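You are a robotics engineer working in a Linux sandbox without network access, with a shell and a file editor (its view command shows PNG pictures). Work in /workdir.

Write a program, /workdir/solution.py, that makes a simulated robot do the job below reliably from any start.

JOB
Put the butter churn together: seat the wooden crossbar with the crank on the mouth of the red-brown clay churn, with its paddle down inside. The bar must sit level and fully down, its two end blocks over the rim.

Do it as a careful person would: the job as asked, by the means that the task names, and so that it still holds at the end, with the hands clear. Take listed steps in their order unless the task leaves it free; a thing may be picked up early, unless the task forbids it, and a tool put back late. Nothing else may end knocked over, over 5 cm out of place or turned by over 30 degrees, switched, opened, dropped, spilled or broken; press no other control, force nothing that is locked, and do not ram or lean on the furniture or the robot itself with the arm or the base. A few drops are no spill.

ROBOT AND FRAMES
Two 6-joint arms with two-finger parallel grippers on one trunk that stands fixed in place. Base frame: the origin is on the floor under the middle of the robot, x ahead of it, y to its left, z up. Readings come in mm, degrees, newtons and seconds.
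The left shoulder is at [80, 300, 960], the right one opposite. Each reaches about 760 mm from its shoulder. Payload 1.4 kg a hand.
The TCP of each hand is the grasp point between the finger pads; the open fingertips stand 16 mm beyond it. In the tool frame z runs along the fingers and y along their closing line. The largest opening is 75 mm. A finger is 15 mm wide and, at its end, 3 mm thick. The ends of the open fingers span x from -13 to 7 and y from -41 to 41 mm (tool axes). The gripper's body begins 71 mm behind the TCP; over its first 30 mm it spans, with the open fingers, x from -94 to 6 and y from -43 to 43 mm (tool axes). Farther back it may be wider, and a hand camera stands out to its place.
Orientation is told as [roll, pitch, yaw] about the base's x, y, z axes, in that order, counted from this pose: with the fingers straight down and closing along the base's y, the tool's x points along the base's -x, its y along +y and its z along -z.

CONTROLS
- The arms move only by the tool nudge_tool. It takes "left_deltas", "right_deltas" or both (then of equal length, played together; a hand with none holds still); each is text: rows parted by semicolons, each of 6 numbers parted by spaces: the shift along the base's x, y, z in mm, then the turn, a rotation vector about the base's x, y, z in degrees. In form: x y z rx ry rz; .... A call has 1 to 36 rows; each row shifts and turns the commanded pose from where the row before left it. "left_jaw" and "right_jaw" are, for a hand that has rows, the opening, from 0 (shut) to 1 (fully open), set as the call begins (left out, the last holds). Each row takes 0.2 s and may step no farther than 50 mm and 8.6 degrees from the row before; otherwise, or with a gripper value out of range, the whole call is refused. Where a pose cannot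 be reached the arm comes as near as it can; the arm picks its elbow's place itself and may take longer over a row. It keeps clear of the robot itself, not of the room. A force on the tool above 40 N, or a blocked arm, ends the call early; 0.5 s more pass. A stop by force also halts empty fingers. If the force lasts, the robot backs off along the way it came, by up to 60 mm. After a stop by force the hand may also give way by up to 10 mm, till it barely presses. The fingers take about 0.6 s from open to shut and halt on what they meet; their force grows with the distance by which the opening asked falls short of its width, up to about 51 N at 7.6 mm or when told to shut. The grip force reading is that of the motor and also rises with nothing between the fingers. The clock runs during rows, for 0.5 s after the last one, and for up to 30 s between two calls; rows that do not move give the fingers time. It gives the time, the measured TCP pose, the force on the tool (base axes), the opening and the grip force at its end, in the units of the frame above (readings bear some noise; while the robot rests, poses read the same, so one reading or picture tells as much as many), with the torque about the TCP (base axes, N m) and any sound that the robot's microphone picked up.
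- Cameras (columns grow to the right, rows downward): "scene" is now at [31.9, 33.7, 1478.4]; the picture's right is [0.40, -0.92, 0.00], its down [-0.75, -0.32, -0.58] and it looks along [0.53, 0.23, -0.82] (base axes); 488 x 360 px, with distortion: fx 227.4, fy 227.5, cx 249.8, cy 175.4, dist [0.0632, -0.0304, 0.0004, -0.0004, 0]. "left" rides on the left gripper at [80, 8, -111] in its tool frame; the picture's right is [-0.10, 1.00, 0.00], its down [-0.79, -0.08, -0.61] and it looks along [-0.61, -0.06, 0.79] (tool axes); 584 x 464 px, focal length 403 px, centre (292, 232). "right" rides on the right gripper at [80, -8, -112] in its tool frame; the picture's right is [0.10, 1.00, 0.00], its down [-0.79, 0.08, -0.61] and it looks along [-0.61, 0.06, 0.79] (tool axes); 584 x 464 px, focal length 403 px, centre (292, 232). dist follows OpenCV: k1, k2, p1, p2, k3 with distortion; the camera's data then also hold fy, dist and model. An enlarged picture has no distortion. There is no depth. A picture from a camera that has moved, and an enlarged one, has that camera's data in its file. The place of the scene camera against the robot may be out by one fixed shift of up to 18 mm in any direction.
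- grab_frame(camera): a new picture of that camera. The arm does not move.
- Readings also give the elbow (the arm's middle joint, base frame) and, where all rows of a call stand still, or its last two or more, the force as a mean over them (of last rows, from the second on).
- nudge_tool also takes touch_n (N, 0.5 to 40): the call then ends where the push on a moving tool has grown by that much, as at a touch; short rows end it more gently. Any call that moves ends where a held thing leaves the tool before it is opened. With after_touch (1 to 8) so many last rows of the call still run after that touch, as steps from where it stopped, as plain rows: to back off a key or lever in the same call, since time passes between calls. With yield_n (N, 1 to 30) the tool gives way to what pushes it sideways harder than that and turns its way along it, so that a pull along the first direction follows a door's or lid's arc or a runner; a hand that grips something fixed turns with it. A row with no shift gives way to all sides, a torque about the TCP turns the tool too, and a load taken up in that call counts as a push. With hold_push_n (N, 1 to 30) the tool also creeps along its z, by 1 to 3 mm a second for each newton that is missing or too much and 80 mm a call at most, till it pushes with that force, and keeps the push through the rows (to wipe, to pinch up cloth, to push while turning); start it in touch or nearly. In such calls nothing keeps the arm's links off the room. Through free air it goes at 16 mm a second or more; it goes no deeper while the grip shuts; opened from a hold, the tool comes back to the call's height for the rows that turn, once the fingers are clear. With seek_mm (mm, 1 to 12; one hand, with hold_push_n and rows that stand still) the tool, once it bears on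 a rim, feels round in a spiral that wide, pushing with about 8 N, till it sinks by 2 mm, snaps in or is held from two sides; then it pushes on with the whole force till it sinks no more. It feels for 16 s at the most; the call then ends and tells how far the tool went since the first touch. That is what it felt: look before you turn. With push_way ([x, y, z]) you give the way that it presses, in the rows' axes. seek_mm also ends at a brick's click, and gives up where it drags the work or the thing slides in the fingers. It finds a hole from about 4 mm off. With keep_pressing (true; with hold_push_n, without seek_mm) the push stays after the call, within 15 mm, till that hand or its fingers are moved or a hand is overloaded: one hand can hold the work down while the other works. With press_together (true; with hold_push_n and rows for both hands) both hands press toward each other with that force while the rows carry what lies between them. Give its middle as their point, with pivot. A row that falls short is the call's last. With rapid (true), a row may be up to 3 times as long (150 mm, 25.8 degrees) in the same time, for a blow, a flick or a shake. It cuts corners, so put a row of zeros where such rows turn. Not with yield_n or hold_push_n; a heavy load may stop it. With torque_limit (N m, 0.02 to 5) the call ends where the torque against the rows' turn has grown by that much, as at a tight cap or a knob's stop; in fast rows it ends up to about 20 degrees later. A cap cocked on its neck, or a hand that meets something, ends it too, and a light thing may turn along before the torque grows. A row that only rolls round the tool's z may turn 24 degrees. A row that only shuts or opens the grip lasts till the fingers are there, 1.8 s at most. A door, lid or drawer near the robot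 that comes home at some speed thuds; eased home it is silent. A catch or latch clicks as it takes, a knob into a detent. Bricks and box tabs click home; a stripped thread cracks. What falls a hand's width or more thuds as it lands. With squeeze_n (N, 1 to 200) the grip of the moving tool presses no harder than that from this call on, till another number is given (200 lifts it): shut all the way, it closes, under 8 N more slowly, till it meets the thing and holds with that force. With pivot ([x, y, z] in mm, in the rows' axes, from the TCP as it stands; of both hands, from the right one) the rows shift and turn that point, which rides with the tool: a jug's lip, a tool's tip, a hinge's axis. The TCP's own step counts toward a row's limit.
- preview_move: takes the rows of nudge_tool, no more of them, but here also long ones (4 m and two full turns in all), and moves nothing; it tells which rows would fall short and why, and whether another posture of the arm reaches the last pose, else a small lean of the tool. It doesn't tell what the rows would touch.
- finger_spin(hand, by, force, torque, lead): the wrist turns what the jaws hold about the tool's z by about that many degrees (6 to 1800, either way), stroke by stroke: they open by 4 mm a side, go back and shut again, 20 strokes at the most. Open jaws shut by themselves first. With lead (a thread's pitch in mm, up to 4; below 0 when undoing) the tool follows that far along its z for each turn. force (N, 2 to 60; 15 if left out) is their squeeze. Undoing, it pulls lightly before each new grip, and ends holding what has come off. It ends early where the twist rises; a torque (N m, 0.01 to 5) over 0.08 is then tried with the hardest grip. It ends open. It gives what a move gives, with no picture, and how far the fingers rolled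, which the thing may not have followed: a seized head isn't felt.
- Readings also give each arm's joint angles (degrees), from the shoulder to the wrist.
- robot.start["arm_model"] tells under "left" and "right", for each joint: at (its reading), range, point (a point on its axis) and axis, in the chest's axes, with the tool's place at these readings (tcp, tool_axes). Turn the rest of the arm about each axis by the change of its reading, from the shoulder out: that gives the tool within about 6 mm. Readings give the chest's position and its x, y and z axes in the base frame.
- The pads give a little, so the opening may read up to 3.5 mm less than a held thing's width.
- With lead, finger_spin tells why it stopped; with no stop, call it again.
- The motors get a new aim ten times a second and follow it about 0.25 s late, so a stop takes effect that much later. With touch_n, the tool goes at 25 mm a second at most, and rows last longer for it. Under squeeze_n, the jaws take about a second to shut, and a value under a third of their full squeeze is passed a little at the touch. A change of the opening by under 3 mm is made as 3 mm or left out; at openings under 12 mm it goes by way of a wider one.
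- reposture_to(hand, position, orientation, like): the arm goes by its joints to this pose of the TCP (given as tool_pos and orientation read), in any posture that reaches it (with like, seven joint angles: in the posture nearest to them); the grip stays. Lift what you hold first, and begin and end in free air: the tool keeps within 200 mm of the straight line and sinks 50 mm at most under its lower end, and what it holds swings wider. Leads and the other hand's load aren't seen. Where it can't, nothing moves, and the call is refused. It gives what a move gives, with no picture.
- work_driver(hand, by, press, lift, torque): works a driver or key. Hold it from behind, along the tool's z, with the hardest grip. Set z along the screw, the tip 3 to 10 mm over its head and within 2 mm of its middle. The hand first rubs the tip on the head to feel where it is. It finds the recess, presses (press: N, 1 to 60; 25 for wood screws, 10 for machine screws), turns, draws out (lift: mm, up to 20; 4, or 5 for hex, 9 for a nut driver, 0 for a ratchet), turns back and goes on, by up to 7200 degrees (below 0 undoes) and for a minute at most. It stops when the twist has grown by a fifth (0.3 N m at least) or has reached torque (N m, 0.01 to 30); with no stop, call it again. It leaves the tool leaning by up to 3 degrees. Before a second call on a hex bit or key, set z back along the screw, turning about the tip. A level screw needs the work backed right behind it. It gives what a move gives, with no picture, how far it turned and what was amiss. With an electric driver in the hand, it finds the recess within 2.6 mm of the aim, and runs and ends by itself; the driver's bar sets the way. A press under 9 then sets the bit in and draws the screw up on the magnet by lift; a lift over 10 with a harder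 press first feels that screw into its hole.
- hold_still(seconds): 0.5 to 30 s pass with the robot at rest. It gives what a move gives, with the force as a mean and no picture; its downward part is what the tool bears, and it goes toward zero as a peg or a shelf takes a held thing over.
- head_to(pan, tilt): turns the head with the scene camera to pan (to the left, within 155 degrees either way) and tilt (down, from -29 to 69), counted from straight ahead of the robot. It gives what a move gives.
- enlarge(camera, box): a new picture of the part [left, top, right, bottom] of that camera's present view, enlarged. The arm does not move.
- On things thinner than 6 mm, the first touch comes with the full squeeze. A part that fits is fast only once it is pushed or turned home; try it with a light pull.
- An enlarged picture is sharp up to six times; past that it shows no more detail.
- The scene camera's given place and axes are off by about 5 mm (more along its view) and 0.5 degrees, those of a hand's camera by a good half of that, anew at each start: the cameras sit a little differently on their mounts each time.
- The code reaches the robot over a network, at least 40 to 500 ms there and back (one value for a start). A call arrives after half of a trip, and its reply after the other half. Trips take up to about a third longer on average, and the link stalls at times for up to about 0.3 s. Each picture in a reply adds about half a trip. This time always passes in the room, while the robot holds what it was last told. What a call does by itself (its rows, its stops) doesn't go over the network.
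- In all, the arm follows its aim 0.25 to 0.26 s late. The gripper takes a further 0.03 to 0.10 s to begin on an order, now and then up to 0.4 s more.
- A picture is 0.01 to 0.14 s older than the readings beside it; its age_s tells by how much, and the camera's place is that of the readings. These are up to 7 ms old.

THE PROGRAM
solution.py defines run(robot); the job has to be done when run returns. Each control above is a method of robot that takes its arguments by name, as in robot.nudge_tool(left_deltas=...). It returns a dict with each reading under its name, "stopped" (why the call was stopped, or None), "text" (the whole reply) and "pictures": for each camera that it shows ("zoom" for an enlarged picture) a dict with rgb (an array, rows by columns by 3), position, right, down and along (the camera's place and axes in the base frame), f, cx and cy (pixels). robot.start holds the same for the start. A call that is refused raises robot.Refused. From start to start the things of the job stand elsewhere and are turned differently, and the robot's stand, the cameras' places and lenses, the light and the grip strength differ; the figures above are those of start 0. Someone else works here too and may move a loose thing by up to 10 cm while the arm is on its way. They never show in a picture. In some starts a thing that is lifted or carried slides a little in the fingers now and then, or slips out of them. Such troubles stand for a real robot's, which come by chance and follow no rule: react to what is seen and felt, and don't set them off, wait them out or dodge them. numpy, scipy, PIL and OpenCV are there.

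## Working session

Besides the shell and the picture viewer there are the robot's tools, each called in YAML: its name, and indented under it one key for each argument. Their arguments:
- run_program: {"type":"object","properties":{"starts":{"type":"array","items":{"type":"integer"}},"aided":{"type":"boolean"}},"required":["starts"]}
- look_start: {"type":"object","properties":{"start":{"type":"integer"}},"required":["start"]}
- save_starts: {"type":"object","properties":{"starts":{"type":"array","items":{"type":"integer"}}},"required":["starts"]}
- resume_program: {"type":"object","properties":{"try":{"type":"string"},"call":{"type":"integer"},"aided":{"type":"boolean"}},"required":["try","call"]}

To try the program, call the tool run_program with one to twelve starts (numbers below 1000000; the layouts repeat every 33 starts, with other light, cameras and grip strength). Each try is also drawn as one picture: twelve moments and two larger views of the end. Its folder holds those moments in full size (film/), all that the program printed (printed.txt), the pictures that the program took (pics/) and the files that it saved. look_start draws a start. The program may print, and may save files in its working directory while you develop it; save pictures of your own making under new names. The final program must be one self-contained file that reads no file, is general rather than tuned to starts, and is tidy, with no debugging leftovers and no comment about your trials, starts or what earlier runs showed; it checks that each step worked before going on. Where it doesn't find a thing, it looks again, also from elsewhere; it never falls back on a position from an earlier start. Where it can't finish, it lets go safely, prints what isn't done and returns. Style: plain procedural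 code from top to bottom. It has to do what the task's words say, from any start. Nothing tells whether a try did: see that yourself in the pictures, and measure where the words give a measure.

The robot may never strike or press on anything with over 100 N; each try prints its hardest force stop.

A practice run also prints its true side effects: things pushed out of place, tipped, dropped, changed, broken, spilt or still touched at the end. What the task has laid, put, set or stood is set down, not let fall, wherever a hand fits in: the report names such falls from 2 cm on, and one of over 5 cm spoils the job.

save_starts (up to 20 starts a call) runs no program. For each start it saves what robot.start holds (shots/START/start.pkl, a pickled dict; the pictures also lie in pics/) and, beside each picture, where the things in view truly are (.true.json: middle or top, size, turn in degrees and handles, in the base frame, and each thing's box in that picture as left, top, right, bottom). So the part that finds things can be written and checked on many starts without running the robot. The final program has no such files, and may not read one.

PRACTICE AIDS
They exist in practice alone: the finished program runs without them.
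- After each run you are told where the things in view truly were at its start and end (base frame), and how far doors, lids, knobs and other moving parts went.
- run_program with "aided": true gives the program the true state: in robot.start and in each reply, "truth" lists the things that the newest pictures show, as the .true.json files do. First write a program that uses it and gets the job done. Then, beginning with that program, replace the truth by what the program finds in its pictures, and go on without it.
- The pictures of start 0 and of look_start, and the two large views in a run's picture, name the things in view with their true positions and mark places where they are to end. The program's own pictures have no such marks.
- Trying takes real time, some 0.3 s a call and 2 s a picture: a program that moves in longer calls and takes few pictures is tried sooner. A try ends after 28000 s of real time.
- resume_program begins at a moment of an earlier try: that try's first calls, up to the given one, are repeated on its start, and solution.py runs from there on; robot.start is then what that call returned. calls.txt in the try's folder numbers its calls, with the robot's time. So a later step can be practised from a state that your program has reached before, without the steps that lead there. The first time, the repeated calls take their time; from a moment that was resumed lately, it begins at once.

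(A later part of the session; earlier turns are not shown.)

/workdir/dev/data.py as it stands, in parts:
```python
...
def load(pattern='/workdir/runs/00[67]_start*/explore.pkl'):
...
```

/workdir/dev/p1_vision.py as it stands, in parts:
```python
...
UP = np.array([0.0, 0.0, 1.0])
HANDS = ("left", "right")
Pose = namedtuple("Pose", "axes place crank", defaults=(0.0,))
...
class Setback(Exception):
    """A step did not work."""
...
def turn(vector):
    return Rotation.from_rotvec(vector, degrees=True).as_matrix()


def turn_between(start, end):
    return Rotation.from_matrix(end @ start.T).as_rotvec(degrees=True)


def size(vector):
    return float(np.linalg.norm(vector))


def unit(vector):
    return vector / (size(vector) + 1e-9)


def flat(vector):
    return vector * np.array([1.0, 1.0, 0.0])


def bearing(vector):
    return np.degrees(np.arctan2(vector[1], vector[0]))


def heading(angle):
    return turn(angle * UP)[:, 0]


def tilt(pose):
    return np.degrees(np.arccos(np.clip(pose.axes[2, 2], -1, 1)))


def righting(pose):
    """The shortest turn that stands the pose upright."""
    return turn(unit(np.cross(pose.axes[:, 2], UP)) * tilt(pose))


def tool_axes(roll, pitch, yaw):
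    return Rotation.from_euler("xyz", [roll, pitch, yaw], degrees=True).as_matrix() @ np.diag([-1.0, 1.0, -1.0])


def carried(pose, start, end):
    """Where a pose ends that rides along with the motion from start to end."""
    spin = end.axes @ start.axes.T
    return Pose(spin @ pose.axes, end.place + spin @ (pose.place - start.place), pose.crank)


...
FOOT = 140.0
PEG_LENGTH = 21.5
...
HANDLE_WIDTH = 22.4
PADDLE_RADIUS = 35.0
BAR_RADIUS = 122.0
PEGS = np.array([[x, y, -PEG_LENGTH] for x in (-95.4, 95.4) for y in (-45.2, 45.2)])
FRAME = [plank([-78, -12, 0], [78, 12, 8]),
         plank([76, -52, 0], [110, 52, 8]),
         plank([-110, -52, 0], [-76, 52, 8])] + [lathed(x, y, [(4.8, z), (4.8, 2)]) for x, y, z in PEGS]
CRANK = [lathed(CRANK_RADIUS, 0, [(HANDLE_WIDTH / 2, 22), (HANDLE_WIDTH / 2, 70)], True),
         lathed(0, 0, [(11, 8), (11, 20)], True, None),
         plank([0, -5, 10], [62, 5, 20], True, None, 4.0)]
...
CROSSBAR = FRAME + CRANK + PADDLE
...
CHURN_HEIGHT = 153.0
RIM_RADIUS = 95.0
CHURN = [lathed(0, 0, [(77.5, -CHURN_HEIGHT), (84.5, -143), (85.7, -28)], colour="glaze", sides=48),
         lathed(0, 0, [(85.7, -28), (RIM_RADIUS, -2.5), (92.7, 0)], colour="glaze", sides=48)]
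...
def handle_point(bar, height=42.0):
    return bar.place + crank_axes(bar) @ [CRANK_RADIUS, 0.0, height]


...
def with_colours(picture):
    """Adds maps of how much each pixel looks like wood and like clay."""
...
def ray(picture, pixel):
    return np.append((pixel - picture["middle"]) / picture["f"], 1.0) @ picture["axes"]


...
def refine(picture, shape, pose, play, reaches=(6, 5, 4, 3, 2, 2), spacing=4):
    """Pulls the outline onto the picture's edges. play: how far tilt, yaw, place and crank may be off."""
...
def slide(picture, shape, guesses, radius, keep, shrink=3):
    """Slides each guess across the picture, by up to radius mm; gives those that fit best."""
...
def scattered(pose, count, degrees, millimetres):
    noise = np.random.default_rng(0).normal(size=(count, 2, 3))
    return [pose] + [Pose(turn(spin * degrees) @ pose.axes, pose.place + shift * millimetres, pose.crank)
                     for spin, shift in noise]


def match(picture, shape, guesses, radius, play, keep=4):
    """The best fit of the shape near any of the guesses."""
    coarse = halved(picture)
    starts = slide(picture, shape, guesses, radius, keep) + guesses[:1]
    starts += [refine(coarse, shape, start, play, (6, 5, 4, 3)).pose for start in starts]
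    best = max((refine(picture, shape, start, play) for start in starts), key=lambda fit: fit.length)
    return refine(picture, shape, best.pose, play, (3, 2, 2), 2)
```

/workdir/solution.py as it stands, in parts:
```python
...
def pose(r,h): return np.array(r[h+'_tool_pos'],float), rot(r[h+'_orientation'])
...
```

View /workdir/pics/a.png

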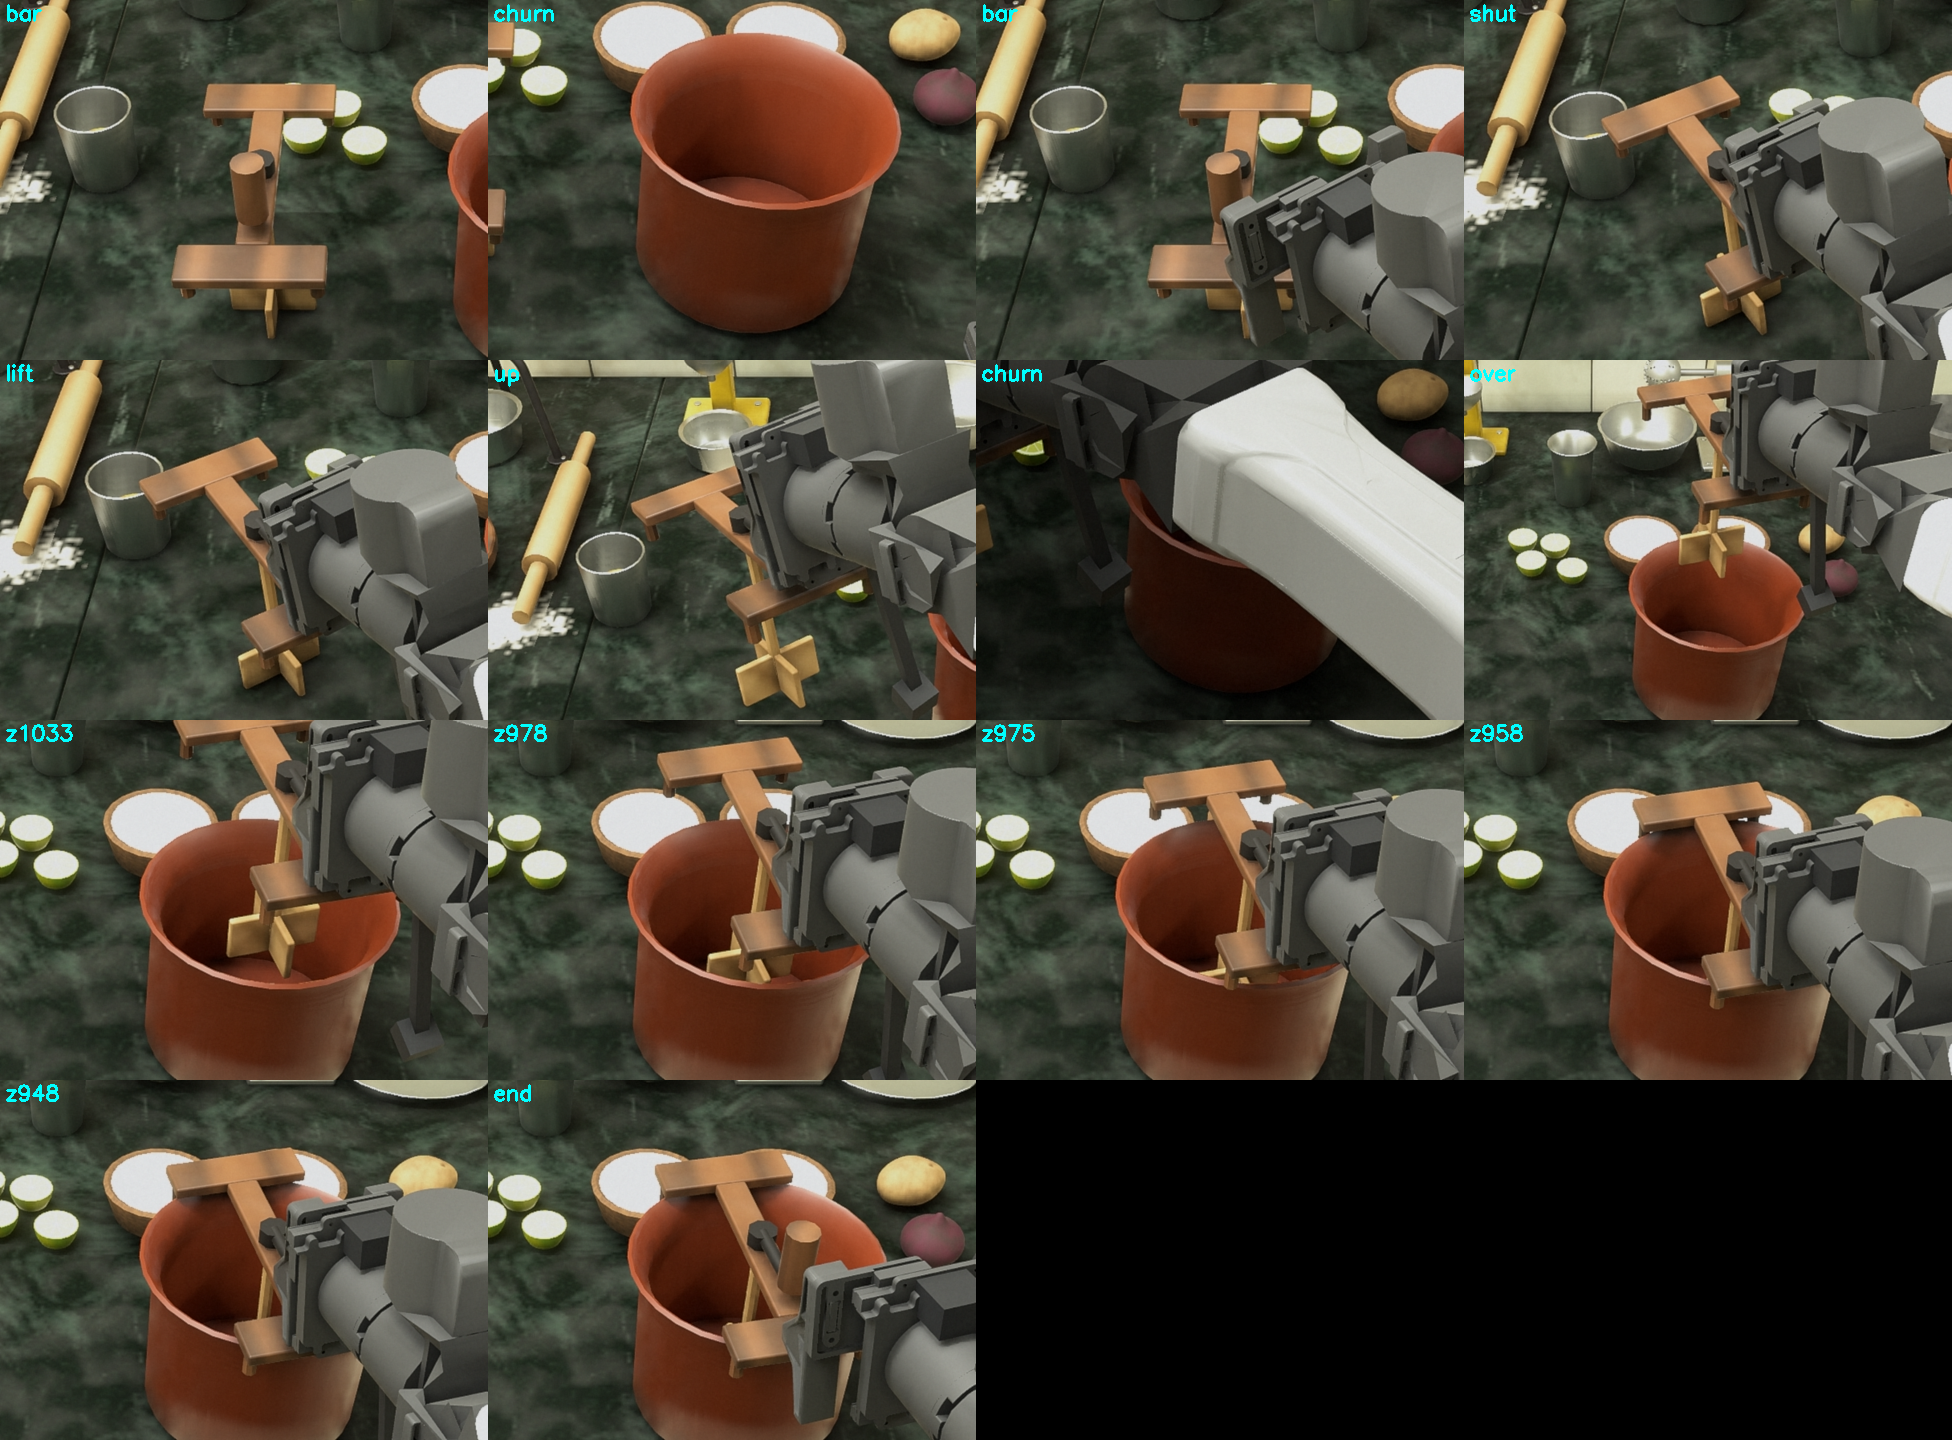

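View /workdir/pics/b.png

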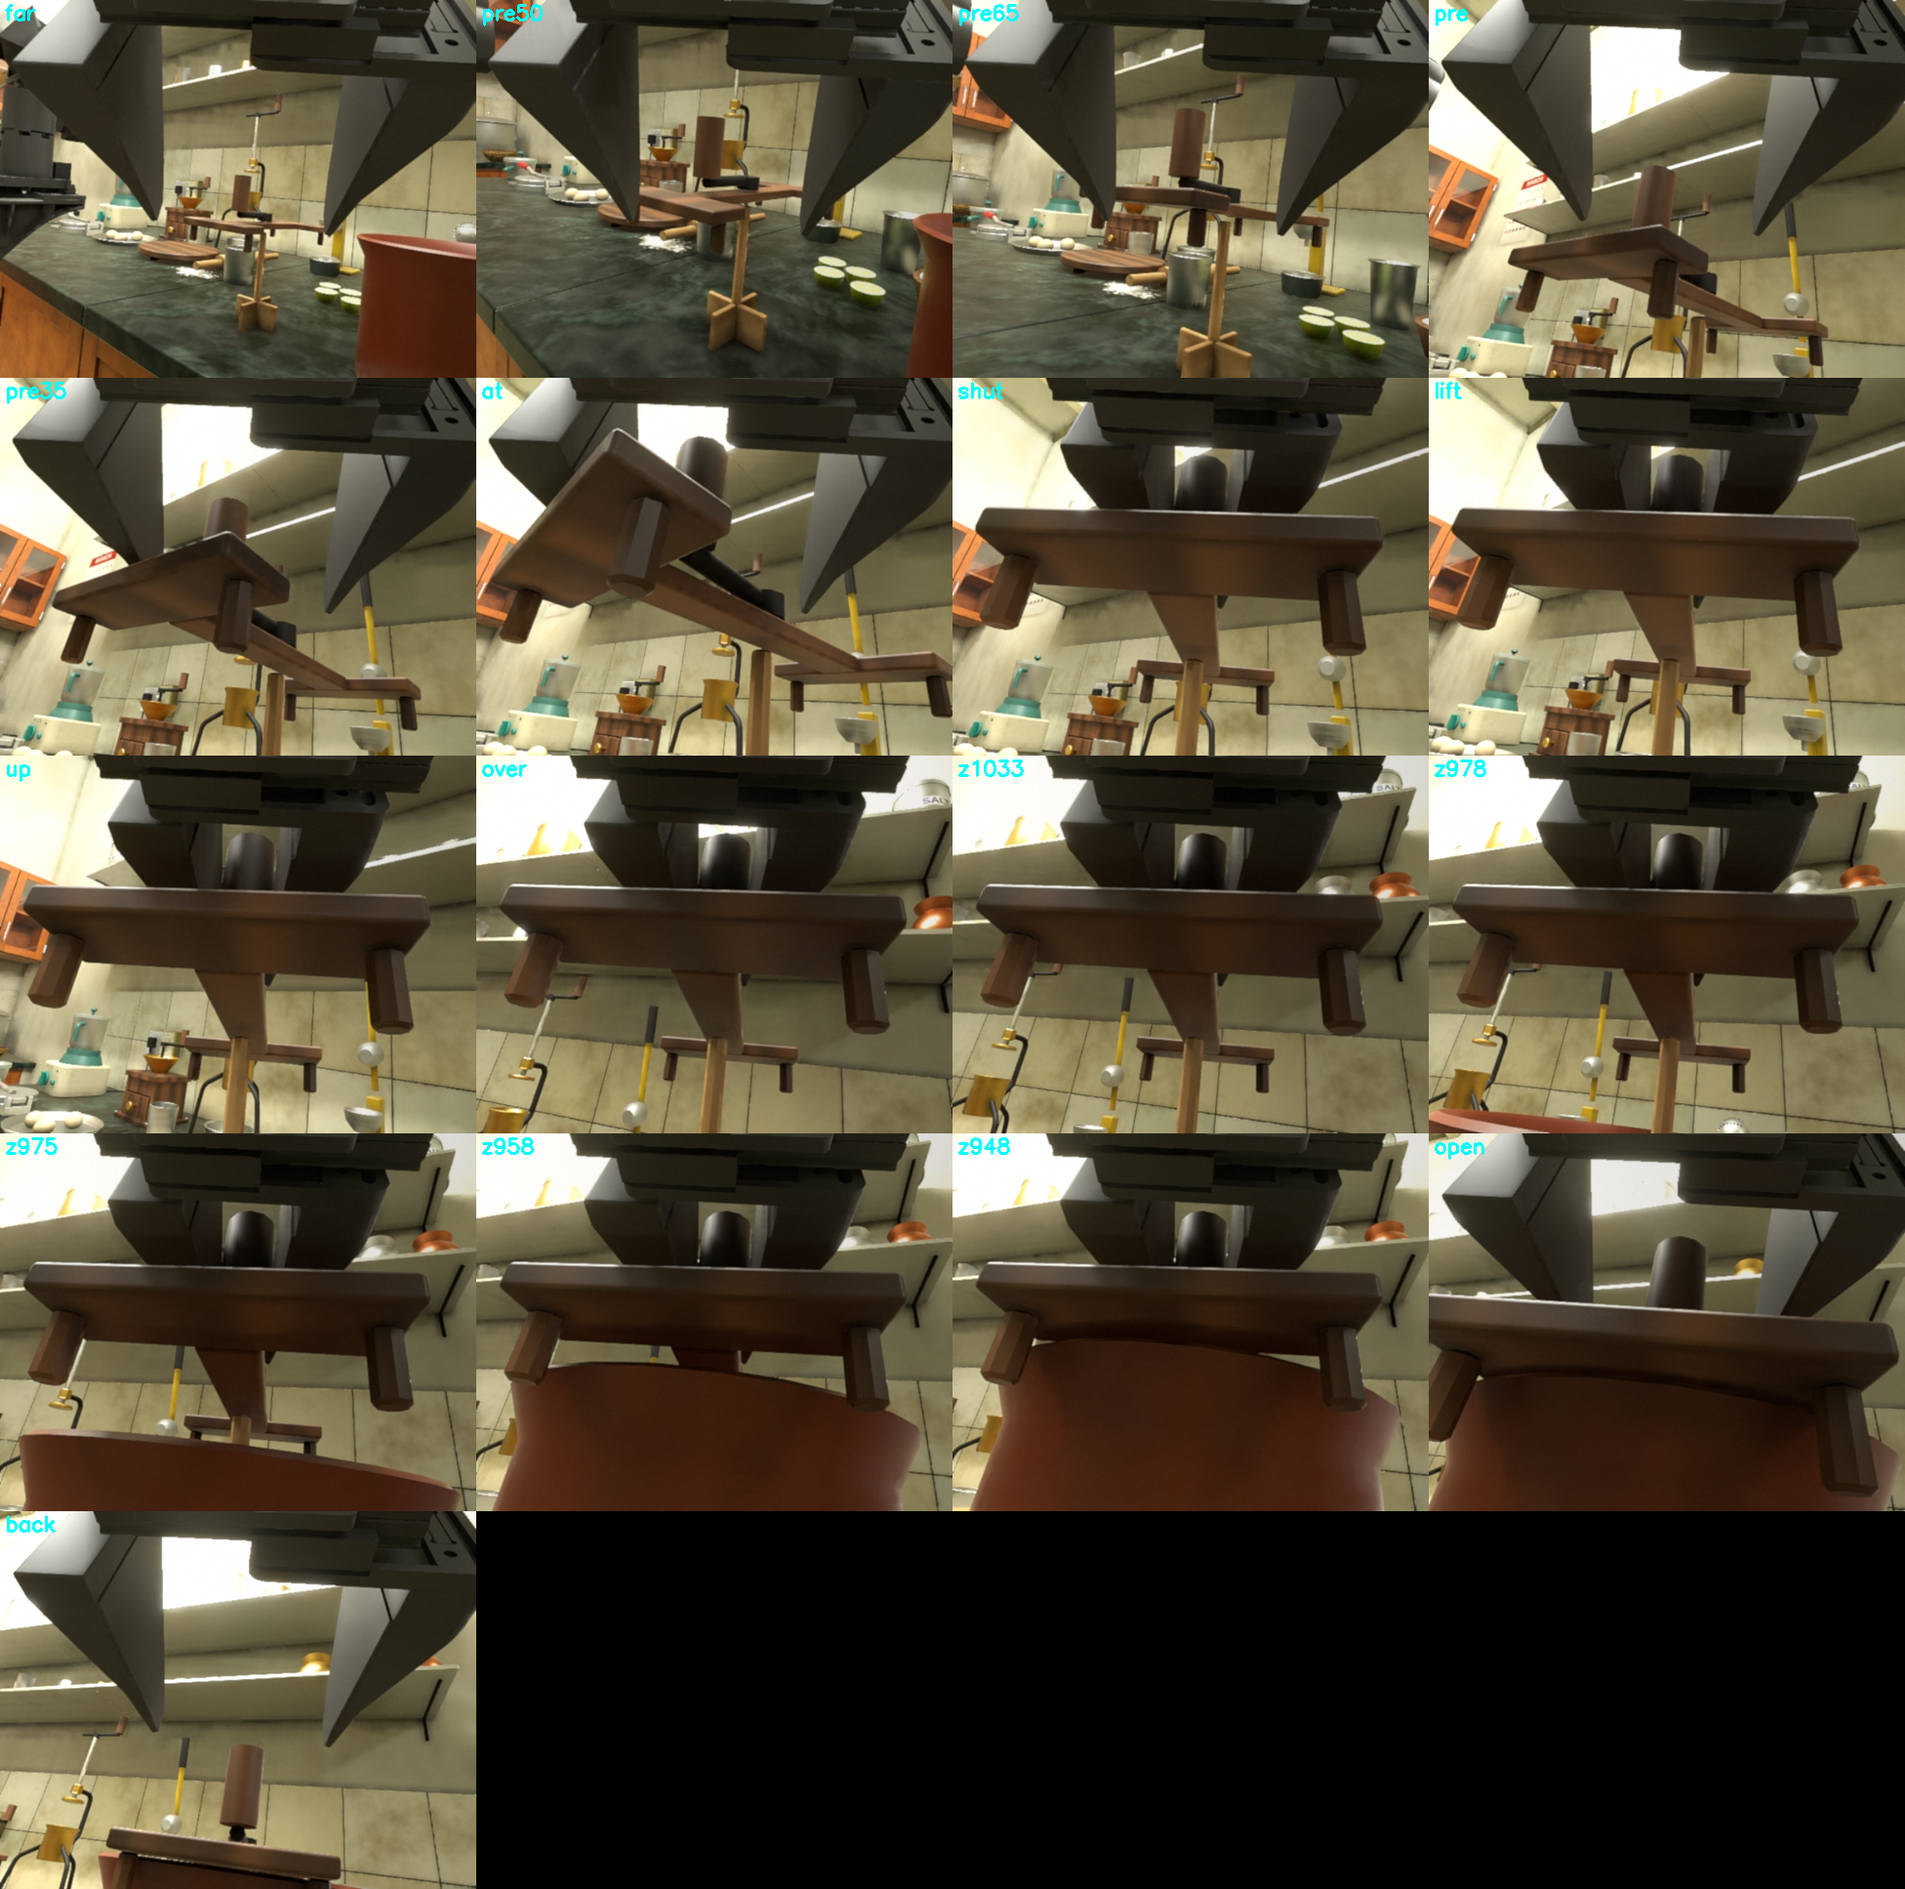

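```bash
cd /workdir && for s in 006_start0 006_start1 007_start{2,3,4,5,6,7,8,9,10,11,12,13}; do echo "== $s"; grep -B1 -E "^   (up|over) " runs/$s/printed.txt | grep -v '^--' | grep -E "^\[" | sed -E 's/wrist_force.*joint angles/ q/' | cut -c1-170; done; python - <<'E'
import pickle
o=pickle.load(open('runs/007_start5/explore.pkl','rb'))
for tag,r,st in o:
    if tag=='up': print(st['text']); print([k for k in st]); break
E
```

```text
== 006_start0
[ 555.  137. 1161.] -> tool_pos=[557.0, 136.1, 1139.6] orientation=[0.1, -80.4, 41.1]  q=[41.3, 39.0, 0.0, 51.5, 9.1, 90.1, 0.0] t=30.1 stop=None [-5.61, -5.21, -6.45]
[ 607.  -18. 1158.] -> tool_pos=[609.5, -16.1, 1152.0] orientation=[-5.5, -83.8, 29.5]  q=[28.5, 25.5, 0.0, 72.9, -2.2, 94.6, -0.1] t=33.9 stop=None [8.32, 4.79, 0.89]
== 006_start1
[ 555.  137. 1161.] -> tool_pos=[557.2, 136.7, 1134.5] orientation=[1.0, -79.7, 40.5]  q=[41.2, 39.3, 0.0, 51.5, 9.4, 89.7, 0.1] t=34.4 stop=None [-3.06, -2.57, -6.0]
[ 528. -131. 1160.] -> tool_pos=[528.3, -128.5, 1171.2] orientation=[-9.4, -85.4, 25.0]  q=[22.4, -1.9, 0.0, 103.3, -6.8, 96.9, -0.2] t=40.2 stop=None [4.68, 2.08, 0.14]
== 007_start2
[ 573.  102. 1161.] -> tool_pos=[572.1, 100.7, 1142.4] orientation=[1.4, -80.6, 36.9]  q=[37.9, 35.4, 0.0, 56.9, 7.0, 89.6, 0.2] t=24.6 stop=None [-6.11, -4.13, -5.88]
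[ 565.  -64. 1161.] -> tool_pos=[568.5, -58.2, 1152.8] orientation=[-4.1, -83.1, 25.6]  q=[27.1, 12.7, 0.0, 89.3, -5.1, 95.5, 0.2] t=27.8 stop=None [6.62, 3.27, 0.09]
== 007_start3
[ 624.  149. 1160.] -> tool_pos=[623.4, 148.3, 1140.5] orientation=[-0.5, -75.4, -14.6]  q=[15.0, 20.5, 0.0, 74.9, 9.2, 89.9, 0.1] t=24.0 stop=None [-3.86, 1.18, -6.38]
[ 587.  -70. 1162.] -> tool_pos=[587.7, -69.9, 1165.9] orientation=[-1.2, -80.4, -32.6]  q=[35.4, 35.7, 0.0, 50.7, 13.1, 91.5, 0.5] t=28.0 stop=None [-10.61, 7.9, -8.79]
== 007_start4
[ 574.  199. 1160.] -> tool_pos=[576.1, 199.3, 1141.9] orientation=[1.1, -76.3, -12.3]  q=[11.0, 6.8, 0.0, 92.5, 4.3, 89.8, -0.3] t=23.5 stop=None [-0.35, -0.45, -4.44]
[ 513.  -35. 1160.] -> tool_pos=[512.4, -31.2, 1162.3] orientation=[0.4, -80.1, -35.5]  q=[36.6, 13.4, 0.0, 83.4, 3.1, 91.5, 0.2] t=27.6 stop=None [-5.54, 3.9, -5.6]
== 007_start5
[ 597.   84. 1161.] -> tool_pos=[594.1, 79.8, 1105.4] orientation=[-0.1, -75.3, 35.5]  q=[35.4, 38.9, 0.0, 55.0, 10.9, 90.0, 0.0] t=30.5 stop=None [-2.48, -2.3, -5.83]
[ 623. -132. 1174.] -> tool_pos=[625.3, -127.7, 1176.3] orientation=[-8.2, -84.0, 23.3]  q=[17.8, 19.2, 0.0, 76.5, 0.3, 92.7, -0.6] t=35.4 stop=None [6.03, 2.3, -0.83]
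== 007_start6
[ 573.  102. 1161.] -> tool_pos=[572.8, 101.4, 1145.3] orientation=[1.4, -80.9, 37.0]  q=[37.9, 35.7, 0.0, 56.0, 7.3, 89.6, 0.2] t=36.5 stop=None [-5.1, -4.16, -6.01]
[ 527.  -99. 1158.] -> tool_pos=[529.2, -93.0, 1158.3] orientation=[-5.7, -84.5, 25.2]  q=[25.9, 1.4, 0.0, 102.0, -7.9, 96.4, 0.1] t=42.1 stop=None [4.58, 2.46, -0.52]
== 007_start7
[ 574.  113. 1161.] -> tool_pos=[578.2, 116.0, 1123.3] orientation=[4.8, -79.0, 33.9]  q=[38.7, 40.0, 0.0, 52.4, 8.6, 89.8, 0.9] t=31.9 stop=None [0.51, 0.32, -5.32]
[ 604. -173. 1164.] -> tool_pos=[602.3, -174.9, 1173.5] orientation=[-3.7, -85.1, 13.6]  q=[14.3, 10.8, 0.0, 88.7, -4.7, 94.4, 0.1] t=37.3 stop=None [5.96, 1.34, 0.06]
== 007_start8
[ 555.  137. 1161.] -> tool_pos=[557.0, 136.2, 1134.2] orientation=[1.9, -79.6, 39.5]  q=[41.2, 39.3, 0.0, 51.6, 9.5, 89.7, 0.3] t=24.2 stop=None [-4.09, -3.92, -6.49]
[ 595.  -28. 1161.] -> tool_pos=[595.8, -24.3, 1163.0] orientation=[-6.0, -84.5, 29.5]  q=[28.6, 21.5, 0.0, 76.8, -2.9, 95.1, -0.1] t=27.3 stop=None [6.43, 3.88, 0.21]
== 007_start9
[ 555.  137. 1161.] -> tool_pos=[554.6, 138.8, 1119.9] orientation=[3.2, -78.1, 38.7]  q=[41.4, 39.5, 0.0, 53.2, 9.2, 89.4, 0.5] t=32.0 stop=None [-1.01, -1.05, -5.42]
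[ 590.  -65. 1166.] -> tool_pos=[589.8, -61.6, 1174.8] orientation=[-2.1, -85.0, 24.7]  q=[24.9, 16.4, 0.0, 81.3, -2.7, 92.3, 0.0] t=36.8 stop=None [7.13, 3.43, 1.18]
== 007_start10
[ 624.  149. 1160.] -> tool_pos=[623.8, 149.4, 1138.7] orientation=[0.8, -75.9, -15.7]  q=[15.0, 20.2, 0.0, 76.3, 7.7, 90.0, -0.2] t=21.7 stop=None [-4.03, 1.44, -6.04]
[ 632.  -25. 1161.] -> tool_pos=[631.7, -24.7, 1166.4] orientation=[1.6, -80.6, -29.7]  q=[30.1, 40.4, 0.0, 42.9, 16.1, 91.9, 0.1] t=24.7 stop=None [-9.54, 6.05, -7.93]
== 007_start11
[ 555.  137. 1161.] -> tool_pos=[556.0, 139.2, 1135.6] orientation=[1.6, -80.1, 40.2]  q=[41.4, 39.4, 0.0, 51.5, 9.1, 89.6, 0.2] t=24.6 stop=None [-5.15, -4.58, -6.15]
[ 541. -208. 1161.] -> tool_pos=[538.6, -206.9, 1165.5] orientation=[-4.0, -84.6, 12.8]  q=[12.2, -4.2, 0.0, 105.9, -6.3, 93.4, -0.1] t=29.5 stop=None [5.11, 1.11, 0.49]
== 007_start12
[ 573.  102. 1161.] -> tool_pos=[573.0, 101.6, 1135.5] orientation=[2.4, -80.1, 35.9]  q=[37.9, 35.8, 0.0, 57.4, 6.6, 89.6, 0.3] t=29.1 stop=None [-6.22, -5.44, -6.91]
[ 569. -219. 1162.] -> tool_pos=[571.1, -215.7, 1166.8] orientation=[-6.5, -84.7, 12.2]  q=[11.1, 2.5, 0.0, 99.2, -6.4, 95.3, -0.1] t=34.6 stop=None [3.82, 0.75, -0.91]
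== 007_start13
[ 574.  149. 1160.] -> tool_pos=[575.1, 148.8, 1140.2] orientation=[-0.5, -76.1, -15.6]  q=[16.4, 9.3, 0.0, 89.8, 4.8, 90.2, 0.2] t=23.4 stop=None [-1.62, 0.86, -6.04]
[ 506. -117. 1160.] -> tool_pos=[504.8, -113.8, 1168.1] orientation=[-0.1, -80.9, -40.8]  q=[43.6, 24.6, 0.0, 67.8, 6.7, 92.7, 0.4] t=27.7 stop=None [-5.99, 5.53, -6.77]
time_s: 30.5
left_tool_pos: [394.0, 299.5, 890.9]
left_orientation: [0.4, 0.7, -0.5]
left_wrist_force: [-0.6, 0.0, -0.3]
left_mean force: [-0.04, -0.29, -0.28]
left_wrist_torque: [0.0, -0.01, 0.01]
left_gripper_width: 75.0
left_finger_force: 0.0
left_joint angles: [0.3, 26.4, 0.0, 92.5, 61.8, 90.4, -0.2]
left_elbow: [196.9, 299.0, 1195.8]
right_tool_pos: [594.1, 79.8, 1105.4]
right_orientation: [-0.1, -75.3, 35.5]
right_wrist_force: [-0.2, -1.8, -5.0]
right_mean force: [-2.48, -2.3, -5.83]
right_wrist_torque: [0.08, 0.03, 0.04]
right_gripper_width: 21.4
right_finger_force: 60.5
right_joint angles: [35.4, 38.9, 0.0, 55.0, 10.9, 90.0, 0.0]
right_elbow: [211.1, -192.1, 1166.0]
right joints allow a turn about the tool's z of: [110.0, -110.0]
chest position: [-0.1, -0.0, 960.1]
chest axes: [[1.0, 0.0, -0.0001], [0.0, 1.0, 0.0], [0.0001, 0.0, 1.0]]
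head pan, tilt: [0.0, 45.1]
['stopped', 'text', 'time_s', 'left_tool_pos', 'left_orientation', 'left_wrist_force', 'left_mean force', 'left_wrist_torque', 'left_gripper_width', 'left_finger_force', 'left_joint angles', 'left_elbow', 'right_tool_pos', 'right_orientation', 'right_wrist_force', 'right_mean force', 'right_wrist_torque', 'right_gripper_width', 'right_finger_force', 'right_joint angles', 'right_elbow', "right joints allow a turn about the tool's z of", 'chest position', 'chest axes', 'head pan, tilt', 'truth', 'pictures']
```

```bash
cd /workdir && grep -rh "stop=" runs/*/printed.txt | grep -v "stop=None" | cut -c1-600 | head; grep -rhi -E "short|stopped" runs/*/printed.txt | cut -c1-400 | head -20; cat runs/007_start5/calls.txt | head -8 | cut -c1-200; python - <<'E'
import pickle
o=pickle.load(open('runs/007_start5/explore.pkl','rb'))
for tag,r,st in o[:2]:
    k,p=list(r['pictures'].items())[0]
    print(tag,[x for x in r],{a:b for a,b in p.items() if a!='rgb'},p['rgb'].shape, r['text'][:300])
E
```

```text
1 1.2 s head_to
2 1.6 s grab_frame
3 2.0 s enlarge
4 2.4 s enlarge
5 5.5 s nudge_tool
6 8.7 s nudge_tool
7 9.0 s grab_frame
8 11.7 s nudge_tool
full ['stopped', 'text', 'taken', 'truth', 'pictures'] {'position': array([5.0500e+01, 1.0000e-01, 1.4937e+03]), 'right': array([ 8.e-04, -1.e+00,  0.e+00]), 'down': array([-7.078e-01, -6.000e-04, -7.065e-01]), 'along': array([ 7.065e-01,  6.000e-04, -7.078e-01]), 'f': 251.2, 'cx': 249.8, 'cy': 175.4, 'fy': 251.3, 'dist': array([ 0.0632, -0.0304,  0.0004, -0.0004,  0.    ]), 'model': 'radial', 'age_s': 0.017} (360, 488, 3) taken
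bar ['stopped', 'text', '4.51 times; it has an f, cx and cy of its own', 'truth', 'pictures'] {'position': array([5.0500e+01, 1.0000e-01, 1.4937e+03]), 'right': array([ 8.e-04, -1.e+00,  0.e+00]), 'down': array([-7.078e-01, -6.000e-04, -7.065e-01]), 'along': array([ 7.065e-01,  6.000e-04, -7.078e-01]), 'f': 1132.8, 'cx': 377.0, 'cy': 248.9, 'age_s': 0.027} (360, 488, 3) 4.51 times; it has an f, cx and cy of its own
```

```bash
cd /workdir && cat > dev/p2_task.py <<'E'


# ------------------------------------------------------------------- looking

def aim_head(rig, pan):
    rig.robot.head_to(pan=pan, tilt=45)
    rig.view = with_colours(rig.robot.grab_frame(camera="scene")["pictures"]["scene"])


def close_up(rig, point, radius):
    """An enlarged scene picture of what lies within radius of the point."""
    view = rig.view
    local = view["axes"] @ (point - view["position"])
    lens = np.array([[view["f"], 0, view["cx"]], [0, view["f"], view["cy"]], [0, 0, 1]])
    distortion = np.array(view.get("dist", np.zeros(5)), float)
    middle = cv2.projectPoints(local[None], np.zeros(3), np.zeros(3), lens, distortion)[0].ravel()
    frame = np.array(view["rgb"].shape[1::-1])
    half = frame * min(radius * view["f"] / local[2] / frame[1], 0.5)
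    middle = np.clip(middle, half, frame - half)
    box = [int(edge) for edge in np.r_[middle - half, middle + half]]
    return with_colours(rig.robot.enlarge(camera="scene", box=box)["pictures"]["zoom"])


def hand_picture(rig):
    return with_colours(rig.robot.grab_frame(camera=rig.hand)["pictures"][rig.hand])


def spots(picture, height, spacing=70):
    """Points at that height within the arms' reach, spread over the picture."""
    rows, columns = picture["rgb"].shape[:2]
    sights = [ray(picture, np.array([u, v])) for u in range(30, columns, spacing) for v in range(30, rows, spacing)]
    points = [picture["position"] + sight * (height - picture["position"][2]) / sight[2] for sight in sights]
    return [point for point in points if 250 < size(flat(point)) < 1000]


def likeliest(picture, shape, guesses, count=3):
    """The places in a wide picture that deserve a closer look."""
    fits = [refine(picture, shape, start, (1, 10, 40, 3)) for start in slide(picture, shape, guesses, 75, 24)]
    places = []
    for fit in sorted(fits, key=lambda fit: -fit.length * fit.share):
        if all(size(flat(fit.pose.place - other.place)) > 70 for other in places):
            places.append(fit.pose)
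    return places[:count]


def fit_churn(picture, guess, radius):
    sight = guess.place - picture["position"]
    guesses = [Pose(np.eye(3), guess.place + farther * sight) for farther in (0, -0.04, 0.04, -0.08, 0.08)]
    return match(picture, CHURN, guesses, radius, (0.3, 0, 30, 0), keep=5)


def fit_resting_bar(picture, shape, place, radius):
    """The best fit of the crossbar near the place, however it and its crank are turned."""
    guesses = [Pose(turn(yaw * UP), place) for yaw in range(0, 180, 6)]
    frame = match(picture, FRAME, guesses, radius, (4, 8, 20, 0)).pose
    turns = [refine(picture, shape, frame._replace(crank=crank), (1, 1, 3, 8), (4, 3, 2)) for crank in range(0, 360, 12)]
    return refine(picture, shape, max(turns, key=lambda fit: fit.length).pose, (2, 2, 6, 3), (3, 2, 2), 2)


def find_churn(rig, wide):
    guesses = [Pose(np.eye(3), spot) for height in (850, 950, 1050) for spot in spots(wide, height)]
    for guess in likeliest(wide, CHURN, guesses):
        fit = fit_churn(close_up(rig, guess.place - 60 * UP, 135), guess, 30)
        if fit.share > 0.5 and fit.length > 350:
            return fit.pose
    return None


def find_bar(rig, wide, churn):
    """The crossbar, resting on the churn or standing on the counter."""
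    fit = fit_resting_bar(close_up(rig, churn.place, 125), FRAME + CRANK, churn.place + 5 * UP, 30)
    if fit.share > 0.45 and fit.length > 450:
        return fit.pose
    height = churn.place[2] - CHURN_HEIGHT + FOOT
    guesses = [Pose(turn(yaw * UP), spot) for yaw in range(0, 180, 12) for spot in spots(wide, height)]
    for guess in likeliest(wide, FRAME, guesses):
        sight = guess.place - wide["position"]
        place = wide["position"] + sight * (height - wide["position"][2]) / sight[2]
        fit = fit_resting_bar(close_up(rig, place - 25 * UP, 125), CROSSBAR, place, 30)
        if fit.share > 0.5 and fit.length > 500:
            return fit.pose
    return None


def survey(rig):
    """The churn and the crossbar, as the scene camera places them."""
    churn = None
    for pan in (0, 30, -30):
        aim_head(rig, pan)
        wide = close_up(rig, 660 * heading(pan) + 900 * UP, 290)
        churn = churn or find_churn(rig, wide)
        bar = churn and find_bar(rig, wide, churn)
        if bar:
            if pan:
                aim_head(rig, bearing(churn.place + bar.place))
            return churn, bar
    raise Setback("the crossbar was not found upright" if churn else "the churn was not found")


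def is_seated(bar, churn):
    offset = bar.place - churn.place
    return abs(offset[2]) < 6 and tilt(bar) < 2.5 and size(flat(offset)) < 20


def peg_clearance(bar, churn):
    """The least gap between a peg and the rim, seen from above."""
    pegs = PEGS @ bar.axes.T + bar.place - churn.place
    return np.linalg.norm(pegs[:, :2], axis=1).min() - PEG_RADIUS - RIM_RADIUS


# -------------------------------------------------------------------- moving

SHOULDERS = {"left": np.array([60.0, 300.0, 960.0]), "right": np.array([60.0, -300.0, 960.0])}
GRASP_PITCH = -85.0
CARRY_HEIGHT = FOOT + 35.0


def tool_pose(rig):
    return Pose(tool_axes(*rig.readings[rig.hand + "_orientation"]), np.array(rig.readings[rig.hand + "_tool_pos"]))


def nudge(rig, rows, jaw=None):
    order = {rig.hand + "_deltas": "; ".join(" ".join(f"{value:.3f}" for value in row) for row in rows)}
    if jaw is not None:
        order[rig.hand + "_jaw"] = jaw
    rig.readings = rig.robot.nudge_tool(**order)
    if rig.readings["stopped"]:
        raise Setback(f"the {rig.hand} arm was stopped: {rig.readings['stopped']}")


def move(rig, goal, stride=30.0):
    """Moves the hand by what its readings still lack to the goal, easing in and out."""
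    now = tool_pose(rig)
    change = np.r_[goal.place - now.place, turn_between(now.axes, goal.axes)]
    count = int(np.clip(np.ceil(1.6 * max(size(change[:3]) / stride, size(change[3:]) / 7)), 2, 34))
    pace = np.sin(np.pi * (np.arange(count) + 0.5) / count)
    nudge(rig, np.outer(np.r_[pace / pace.sum(), 0, 0], change))


def settle(rig, goal, tolerance, stride=30.0):
    """Moves until the soft arm has really got to the goal."""
    for _ in range(4):
        move(rig, goal, stride)
        now = tool_pose(rig)
        if size(now.place - goal.place) < tolerance and size(turn_between(now.axes, goal.axes)) < 4:
            return
    raise Setback(f"the {rig.hand} arm did not get to its goal")


def set_jaw(rig, jaw):
    nudge(rig, np.zeros((6, 6)), jaw)


def spare_reach(hand, tool):
    """How much the arm could still stretch at this pose of the tool."""
    knuckle = tool.place + tool.axes @ [-44.5, 0.0, -166.0]
    outward = unit(flat(knuckle - SHOULDERS[hand]))
    sideways = np.cross(UP, outward)
    wrist = knuckle - 74 * unit(tool.axes[:, 2] - sideways * (sideways @ tool.axes[:, 2]))
    return 505 - size(wrist - SHOULDERS[hand] - 20 * outward)


def drawn_in(hand, tool):
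    """The pose, drawn toward the shoulder as far as the arm's length demands."""
    inward = unit(flat(SHOULDERS[hand] - tool.place))
    poses = [tool._replace(place=tool.place + step * inward) for step in range(0, 150, 2)]
    return next((pose for pose in poses if spare_reach(hand, pose) >= 0), poses[-1])


def azimuth(hand, point):
    return bearing(point - SHOULDERS[hand])


def folded(hand, yaw):
    """A pose of the hand near its shoulder and well above the counter."""
    return Pose(tool_axes(0, -45, yaw), SHOULDERS[hand] + 300 * heading(yaw) + 110 * UP)


def park(rig):
    """Takes both hands out of the way and out of the scene camera's view."""
    for rig.hand, yaw in zip(HANDS, (25, -25)):
        goal = folded(rig.hand, yaw)
        place = tool_pose(rig).place
        if size(place - goal.place) > 40:
            move(rig, folded(rig.hand, azimuth(rig.hand, place)))
            move(rig, goal, 45)


# ---------------------------------------------------------------- picking up

def grasp_pose(bar, yaw, back=0.0, rise=0.0, pitch=GRASP_PITCH):
    """The hand at the crank's handle, or short of it by back and rise."""
    lean = righting(bar).T
    return Pose(lean @ tool_axes(0, pitch, yaw), handle_point(bar) + lean @ ((4 - back) * heading(yaw) + rise * UP))


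def over(hand, bar, place):
    """The crossbar upright at that place, turned as the arm turns on its way there."""
    swing = turn((azimuth(hand, place) - azimuth(hand, bar.place)) * UP)
    return Pose(swing @ righting(bar) @ bar.axes, place, bar.crank)


def grasp_margin(hand, yaw, bar, churn):
    """The tightest margin, in reach or in room for the hand's camera, of doing the job with this grasp."""
    grasp = grasp_pose(bar, yaw)
    hover = carried(grasp, bar, over(hand, bar, churn.place + CARRY_HEIGHT * UP))
    camera = np.array([grasp.place - back * heading(yaw) for back in range(100, 300, 10)])
    from_churn = np.linalg.norm((camera - churn.place)[:, :2], axis=1).min() - RIM_RADIUS
    from_bar = (np.abs((camera - bar.place) @ bar.axes)[:, :2] - BAR_CORNER).max(1).min()
    return min(spare_reach(hand, grasp) + 10, spare_reach(hand, hover) + 10, from_churn - 25, 2 * (from_bar - 15))


def choose_grasp(bar, churn):
    options = []
    for hand in HANDS:
        for aside in (0, -15, 15, -30, 30, -45, 45, -60, 60):
            yaw = azimuth(hand, handle_point(bar)) + aside
            margin = grasp_margin(hand, yaw, bar, churn)
            if margin > 0:
                options.append((margin - 0.8 * abs(aside), hand, yaw))
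    if not options:
        raise Setback("neither hand can both take the crossbar and reach the churn")
    return max(options)[1:]


def sight_bar(rig, expected, slack):
    """The crossbar as the hand's camera places it, within about slack of where it is expected."""
    for wider in (1, 2):
        spread = slack * wider
        guesses = scattered(expected, 50, 1 + spread / 30, spread / 6)
        fit = match(hand_picture(rig), CROSSBAR, guesses, spread, (2 + spread / 10, 2 + spread / 10, spread / 2, 2))
        if fit.share > 0.4 and fit.length > 350:
            return fit.pose
    raise Setback("the hand's camera does not see the crossbar where it was")


def is_holding(rig):
    return abs(rig.readings[rig.hand + "_gripper_width"] - (HANDLE_WIDTH - 1)) < 5


def held_bar(rig):
    """The crossbar in the hand, as the arm's readings place it."""
    return carried(rig.grip, Pose(np.eye(3), np.zeros(3)), tool_pose(rig))


def note_grip(rig, bar):
    rig.grip = carried(bar, tool_pose(rig), Pose(np.eye(3), np.zeros(3)))


def pick_up(rig, bar, yaw):
    """Closes in on the handle step by step, looking after each, and grips it."""
    move(rig, folded(rig.hand, azimuth(rig.hand, handle_point(bar))), 45)
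    move(rig, grasp_pose(bar, yaw, 150, 25, -50))
    felt = sight_bar(rig, bar, 70)
    for back, rise, pitch, tolerance in ((90, 8, -72, 20), (45, 2, GRASP_PITCH, 8), (0, 0, GRASP_PITCH, 5)):
        for _ in range(4):
            move(rig, grasp_pose(felt, yaw, back, rise, pitch), 20)
            felt = sight_bar(rig, felt, 20)
            if size(grasp_pose(felt, yaw, back, rise, pitch).place - tool_pose(rig).place) < tolerance:
                break
        else:
            raise Setback("the hand did not line up with the handle")
    note_grip(rig, felt)
    rig.rest = felt
    set_jaw(rig, 0)
    check_grip(rig)


def check_grip(rig):
    """Makes sure that the crossbar is in the hand and notes how it sits there."""
    if not is_holding(rig):
        raise Setback("the handle is not between the fingers")
    note_grip(rig, sight_bar(rig, held_bar(rig), 15))


# ------------------------------------------------------- carrying and seating

def shifted(pose, start, end):
    """The pose, turned and shifted in itself as start was to become end."""
    return Pose(end.axes @ start.axes.T @ pose.axes, pose.place + end.place - start.place, pose.crank)


def hand_for(rig, felt):
    """The pose of the tool that puts the held crossbar there."""
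    return drawn_in(rig.hand, carried(tool_pose(rig), held_bar(rig), felt))


def carry(rig, bar, churn):
    """Lifts the crossbar until its paddle clears the rim and takes it over the churn."""
    lift = churn.place[2] + CARRY_HEIGHT - bar.place[2]
    upright = over(rig.hand, bar, bar.place + lift * UP)
    for rise in (min(60, lift), lift):
        settle(rig, hand_for(rig, shifted(rig.rest, bar, upright._replace(place=bar.place + rise * UP))), 12, 20)
        check_grip(rig)
    hover = over(rig.hand, bar, churn.place + CARRY_HEIGHT * UP)
    settle(rig, hand_for(rig, shifted(rig.rest, bar, hover)), 15, 25)
    return shifted(bar, rig.rest, held_bar(rig))


def track_churn(picture, churn, radius):
    """The churn where it was, or where it has been moved to."""
    fit = fit_churn(picture, churn, radius)
    if fit.length < 180:
        raise Setback("the churn is not where it was")
    return churn if size(fit.pose.place - churn.place) < 6 else fit.pose


def watch(rig, bar, churn, slack):
    """The held crossbar and the churn, as the scene camera sees them now."""
    before = held_bar(rig)
    check_grip(rig)
    bar = shifted(bar, before, held_bar(rig))
    height = bar.place[2] - churn.place[2]
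    picture = close_up(rig, churn.place + (height / 2 - 20) * UP, 115 + height / 2)
    shape = CROSSBAR if height > 70 else FRAME + CRANK
    fit = match(picture, shape, scattered(bar, 40, 2.5, slack / 5), slack, (4, 4, slack / 2, 1))
    if fit.length < 180:
        raise Setback("the scene camera does not see the crossbar in the hand")
    return fit.pose, track_churn(picture, churn, 15)


def lower(rig, bar, churn, height):
    """Moves the crossbar to sit level and that high over the middle of the mouth."""
    before = held_bar(rig)
    move(rig, hand_for(rig, shifted(before, bar, over(rig.hand, bar, churn.place + height * UP))), 12)
    return watch(rig, shifted(bar, before, held_bar(rig)), churn, 15)


def line_up(rig, bar, churn, height, is_good):
    for _ in range(5):
        bar, churn = lower(rig, bar, churn, height)
        if is_good(bar, churn):
            return bar, churn
    raise Setback("the crossbar did not line up with the churn")


def paddle_fits(bar, churn):
    return size(flat(bar.place - FOOT * bar.axes[:, 2] - churn.place)) < 20 and tilt(bar) < 5


def pegs_fit(bar, churn):
    return peg_clearance(bar, churn) > 2.5 and tilt(bar) < 2.5 and bar.place[2] - churn.place[2] < PEG_LENGTH + 18


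def seat(rig, bar, churn):
    churn = track_churn(close_up(rig, churn.place - 40 * UP, 240), churn, 130)
    bar, churn = watch(rig, bar, churn, 40)
    if not paddle_fits(bar, churn):
        bar, churn = line_up(rig, bar, churn, CARRY_HEIGHT, paddle_fits)
    bar, churn = line_up(rig, bar, churn, 60, paddle_fits)
    for _ in range(3):
        bar, churn = line_up(rig, bar, churn, PEG_LENGTH + 10, pegs_fit)
        bar, churn = lower(rig, bar, churn, 6)
        for _ in range(2):
            if peg_clearance(bar, churn) < -3:
                break
            bar, churn = lower(rig, bar, churn, -8)
            if is_seated(bar, churn):
                return
    raise Setback("the crossbar did not go down on the rim")


def let_go(rig):
    """Opens the hand and backs it away from the handle."""
    set_jaw(rig, 1)
    rig.grip = None
    tool = tool_pose(rig)
    yaw = bearing(tool.axes[:, 2])
    move(rig, tool._replace(place=tool.place - 50 * heading(yaw) + 6 * UP), 15)
    move(rig, Pose(tool_axes(0, -55, yaw), tool.place - 130 * heading(yaw) + 70 * UP))


def run(robot):
    rig = SimpleNamespace(robot=robot, readings=robot.start, view=None, hand=None, grip=None, rest=None)
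    for attempt in range(2):
        park(rig)
        churn, bar = survey(rig)
        if is_seated(bar, churn):
            print("The crossbar is seated on the churn.")
            return
        if attempt: return
        rig.hand, yaw = choose_grasp(bar, churn)
        pick_up(rig, bar, yaw)
        seat(rig, carry(rig, bar, churn), churn)
        let_go(rig)
E
python - <<'E'
import re
s=open('/workdir/dev/p1_vision.py').read()
s=s.replace("BAR_RADIUS = 122.0\n","BAR_CORNER = np.array([110.0, 52.0])\nPEG_RADIUS = 4.8\n").replace("[(4.8, z), (4.8, 2)]","[(PEG_RADIUS, z), (PEG_RADIUS, 2)]")
open('/workdir/dev/p1_vision.py','w').write(s)
E
cat > dev/wrap.py <<'E'


# ===== practice logging
import pickle as _pk, sys as _sys, time as _tm
np.set_printoptions(precision=1, suppress=True, linewidth=200)
_L=[]; _T={}; _log=open('log.txt','w'); _S={'n':0,'pic':None}
def _say(*a): print(*a,file=_log,flush=True)
def _ps(p): return f"{p.place} yaw {bearing(p.axes[:,0]):.0f} tilt {tilt(p):.1f} cr {p.crank:.0f}"
def _tr():
    b=_T.get('churn crossbar'); c=_T.get('butter churn')
    return '' if not b or not c else f"  TRUE bar {np.array(b['centre'])+[0,0,7]} yaw {b['yaw']} tilt {b['tilt']} churn {c['centre'][:2]}"
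class _R:
    def __init__(s,r): s.r=r; s.start=r.start; s.Refused=r.Refused
    def __getattr__(s,name):
        def f(**k):
            r=getattr(s.r,name)(**k); _S['n']+=1
            for t in r.get('truth') or []: _T[t['name']]=t
            if r.get('pictures'):
                p=list(r['pictures'].values())[0]; _L.append(dict(n=_S['n'],name=name,k=k,pic=p,truth=dict(_T),fits=[],state=_S.get('state')))
                _say(f"#{_S['n']} pic{len(_L)-1} {name} {k}{_tr()}")
            if name=='nudge_tool':
                h='left' if 'left_deltas' in k else 'right'; _S['state']={a:b for a,b in r.items() if a not in('truth','pictures')}
                d=np.array([[float(x) for x in row.split()] for row in k[h+'_deltas'].split(';')]).sum(0)
                _say(f"#{_S['n']} t={r['time_s']} {h} d={d} jaw={k.get(h+'_jaw')} -> {r[h+'_tool_pos']} {r[h+'_orientation']} w={r[h+'_gripper_width']} F={r.get(h+'_mean force')} stop={r['stopped']}")
                known=('time_s','left','right','chest','head')
                extra=[l for l in r['text'].splitlines() if not l.startswith(known) and not l.startswith('truth')]
                if extra: _say('   TEXT',extra)
            return r
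        return f
def _spy(name):
    g=globals()[name]
    def f(picture,shape,*a,**k):
        t=_tm.time(); m=g(picture,shape,*a,**k)
        if _sys._getframe(1).f_code.co_name!='fit_resting_bar':
            kind='churn' if shape is CHURN else f'bar{len(shape)}'
            _say(f"      {_sys._getframe(1).f_code.co_name} {kind} {_ps(m.pose)} len {m.length:.0f} share {m.share:.2f} ({_tm.time()-t:.1f}s)")
            _L[-1]['fits'].append((kind,tuple(m.pose),m.length,m.share))
        return m
    globals()[name]=f
_spy('match'); _spy('fit_resting_bar')
def _note(name):
    g=globals()[name]
    def f(*a,**k):
        _say('>>',name,[x for x in a if isinstance(x,(int,float))])
        try: return g(*a,**k)
        except Setback as e:
            _say('!!',name,e); raise
    globals()[name]=f
for _n in ('park','survey','pick_up','carry','seat','lower','let_go','set_down','recover'):
    if _n in globals(): _note(_n)
_run=run
def run(robot):
    try: _run(_R(robot))
    finally: _pk.dump(_L,open('log.pkl','wb'))
E
cat > dev/build.sh <<'E'
#!/bin/bash
cd /workdir
if [ "$1" = final ]; then cat dev/p1_vision.py dev/p2_task.py > solution.py; else cat dev/p1_vision.py dev/p2_task.py dev/wrap.py > solution.py; fi
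python -m py_compile solution.py && rm -rf __pycache__ && wc -l solution.py
E
chmod +x dev/build.sh; dev/build.sh
```

```text
717 solution.py
```

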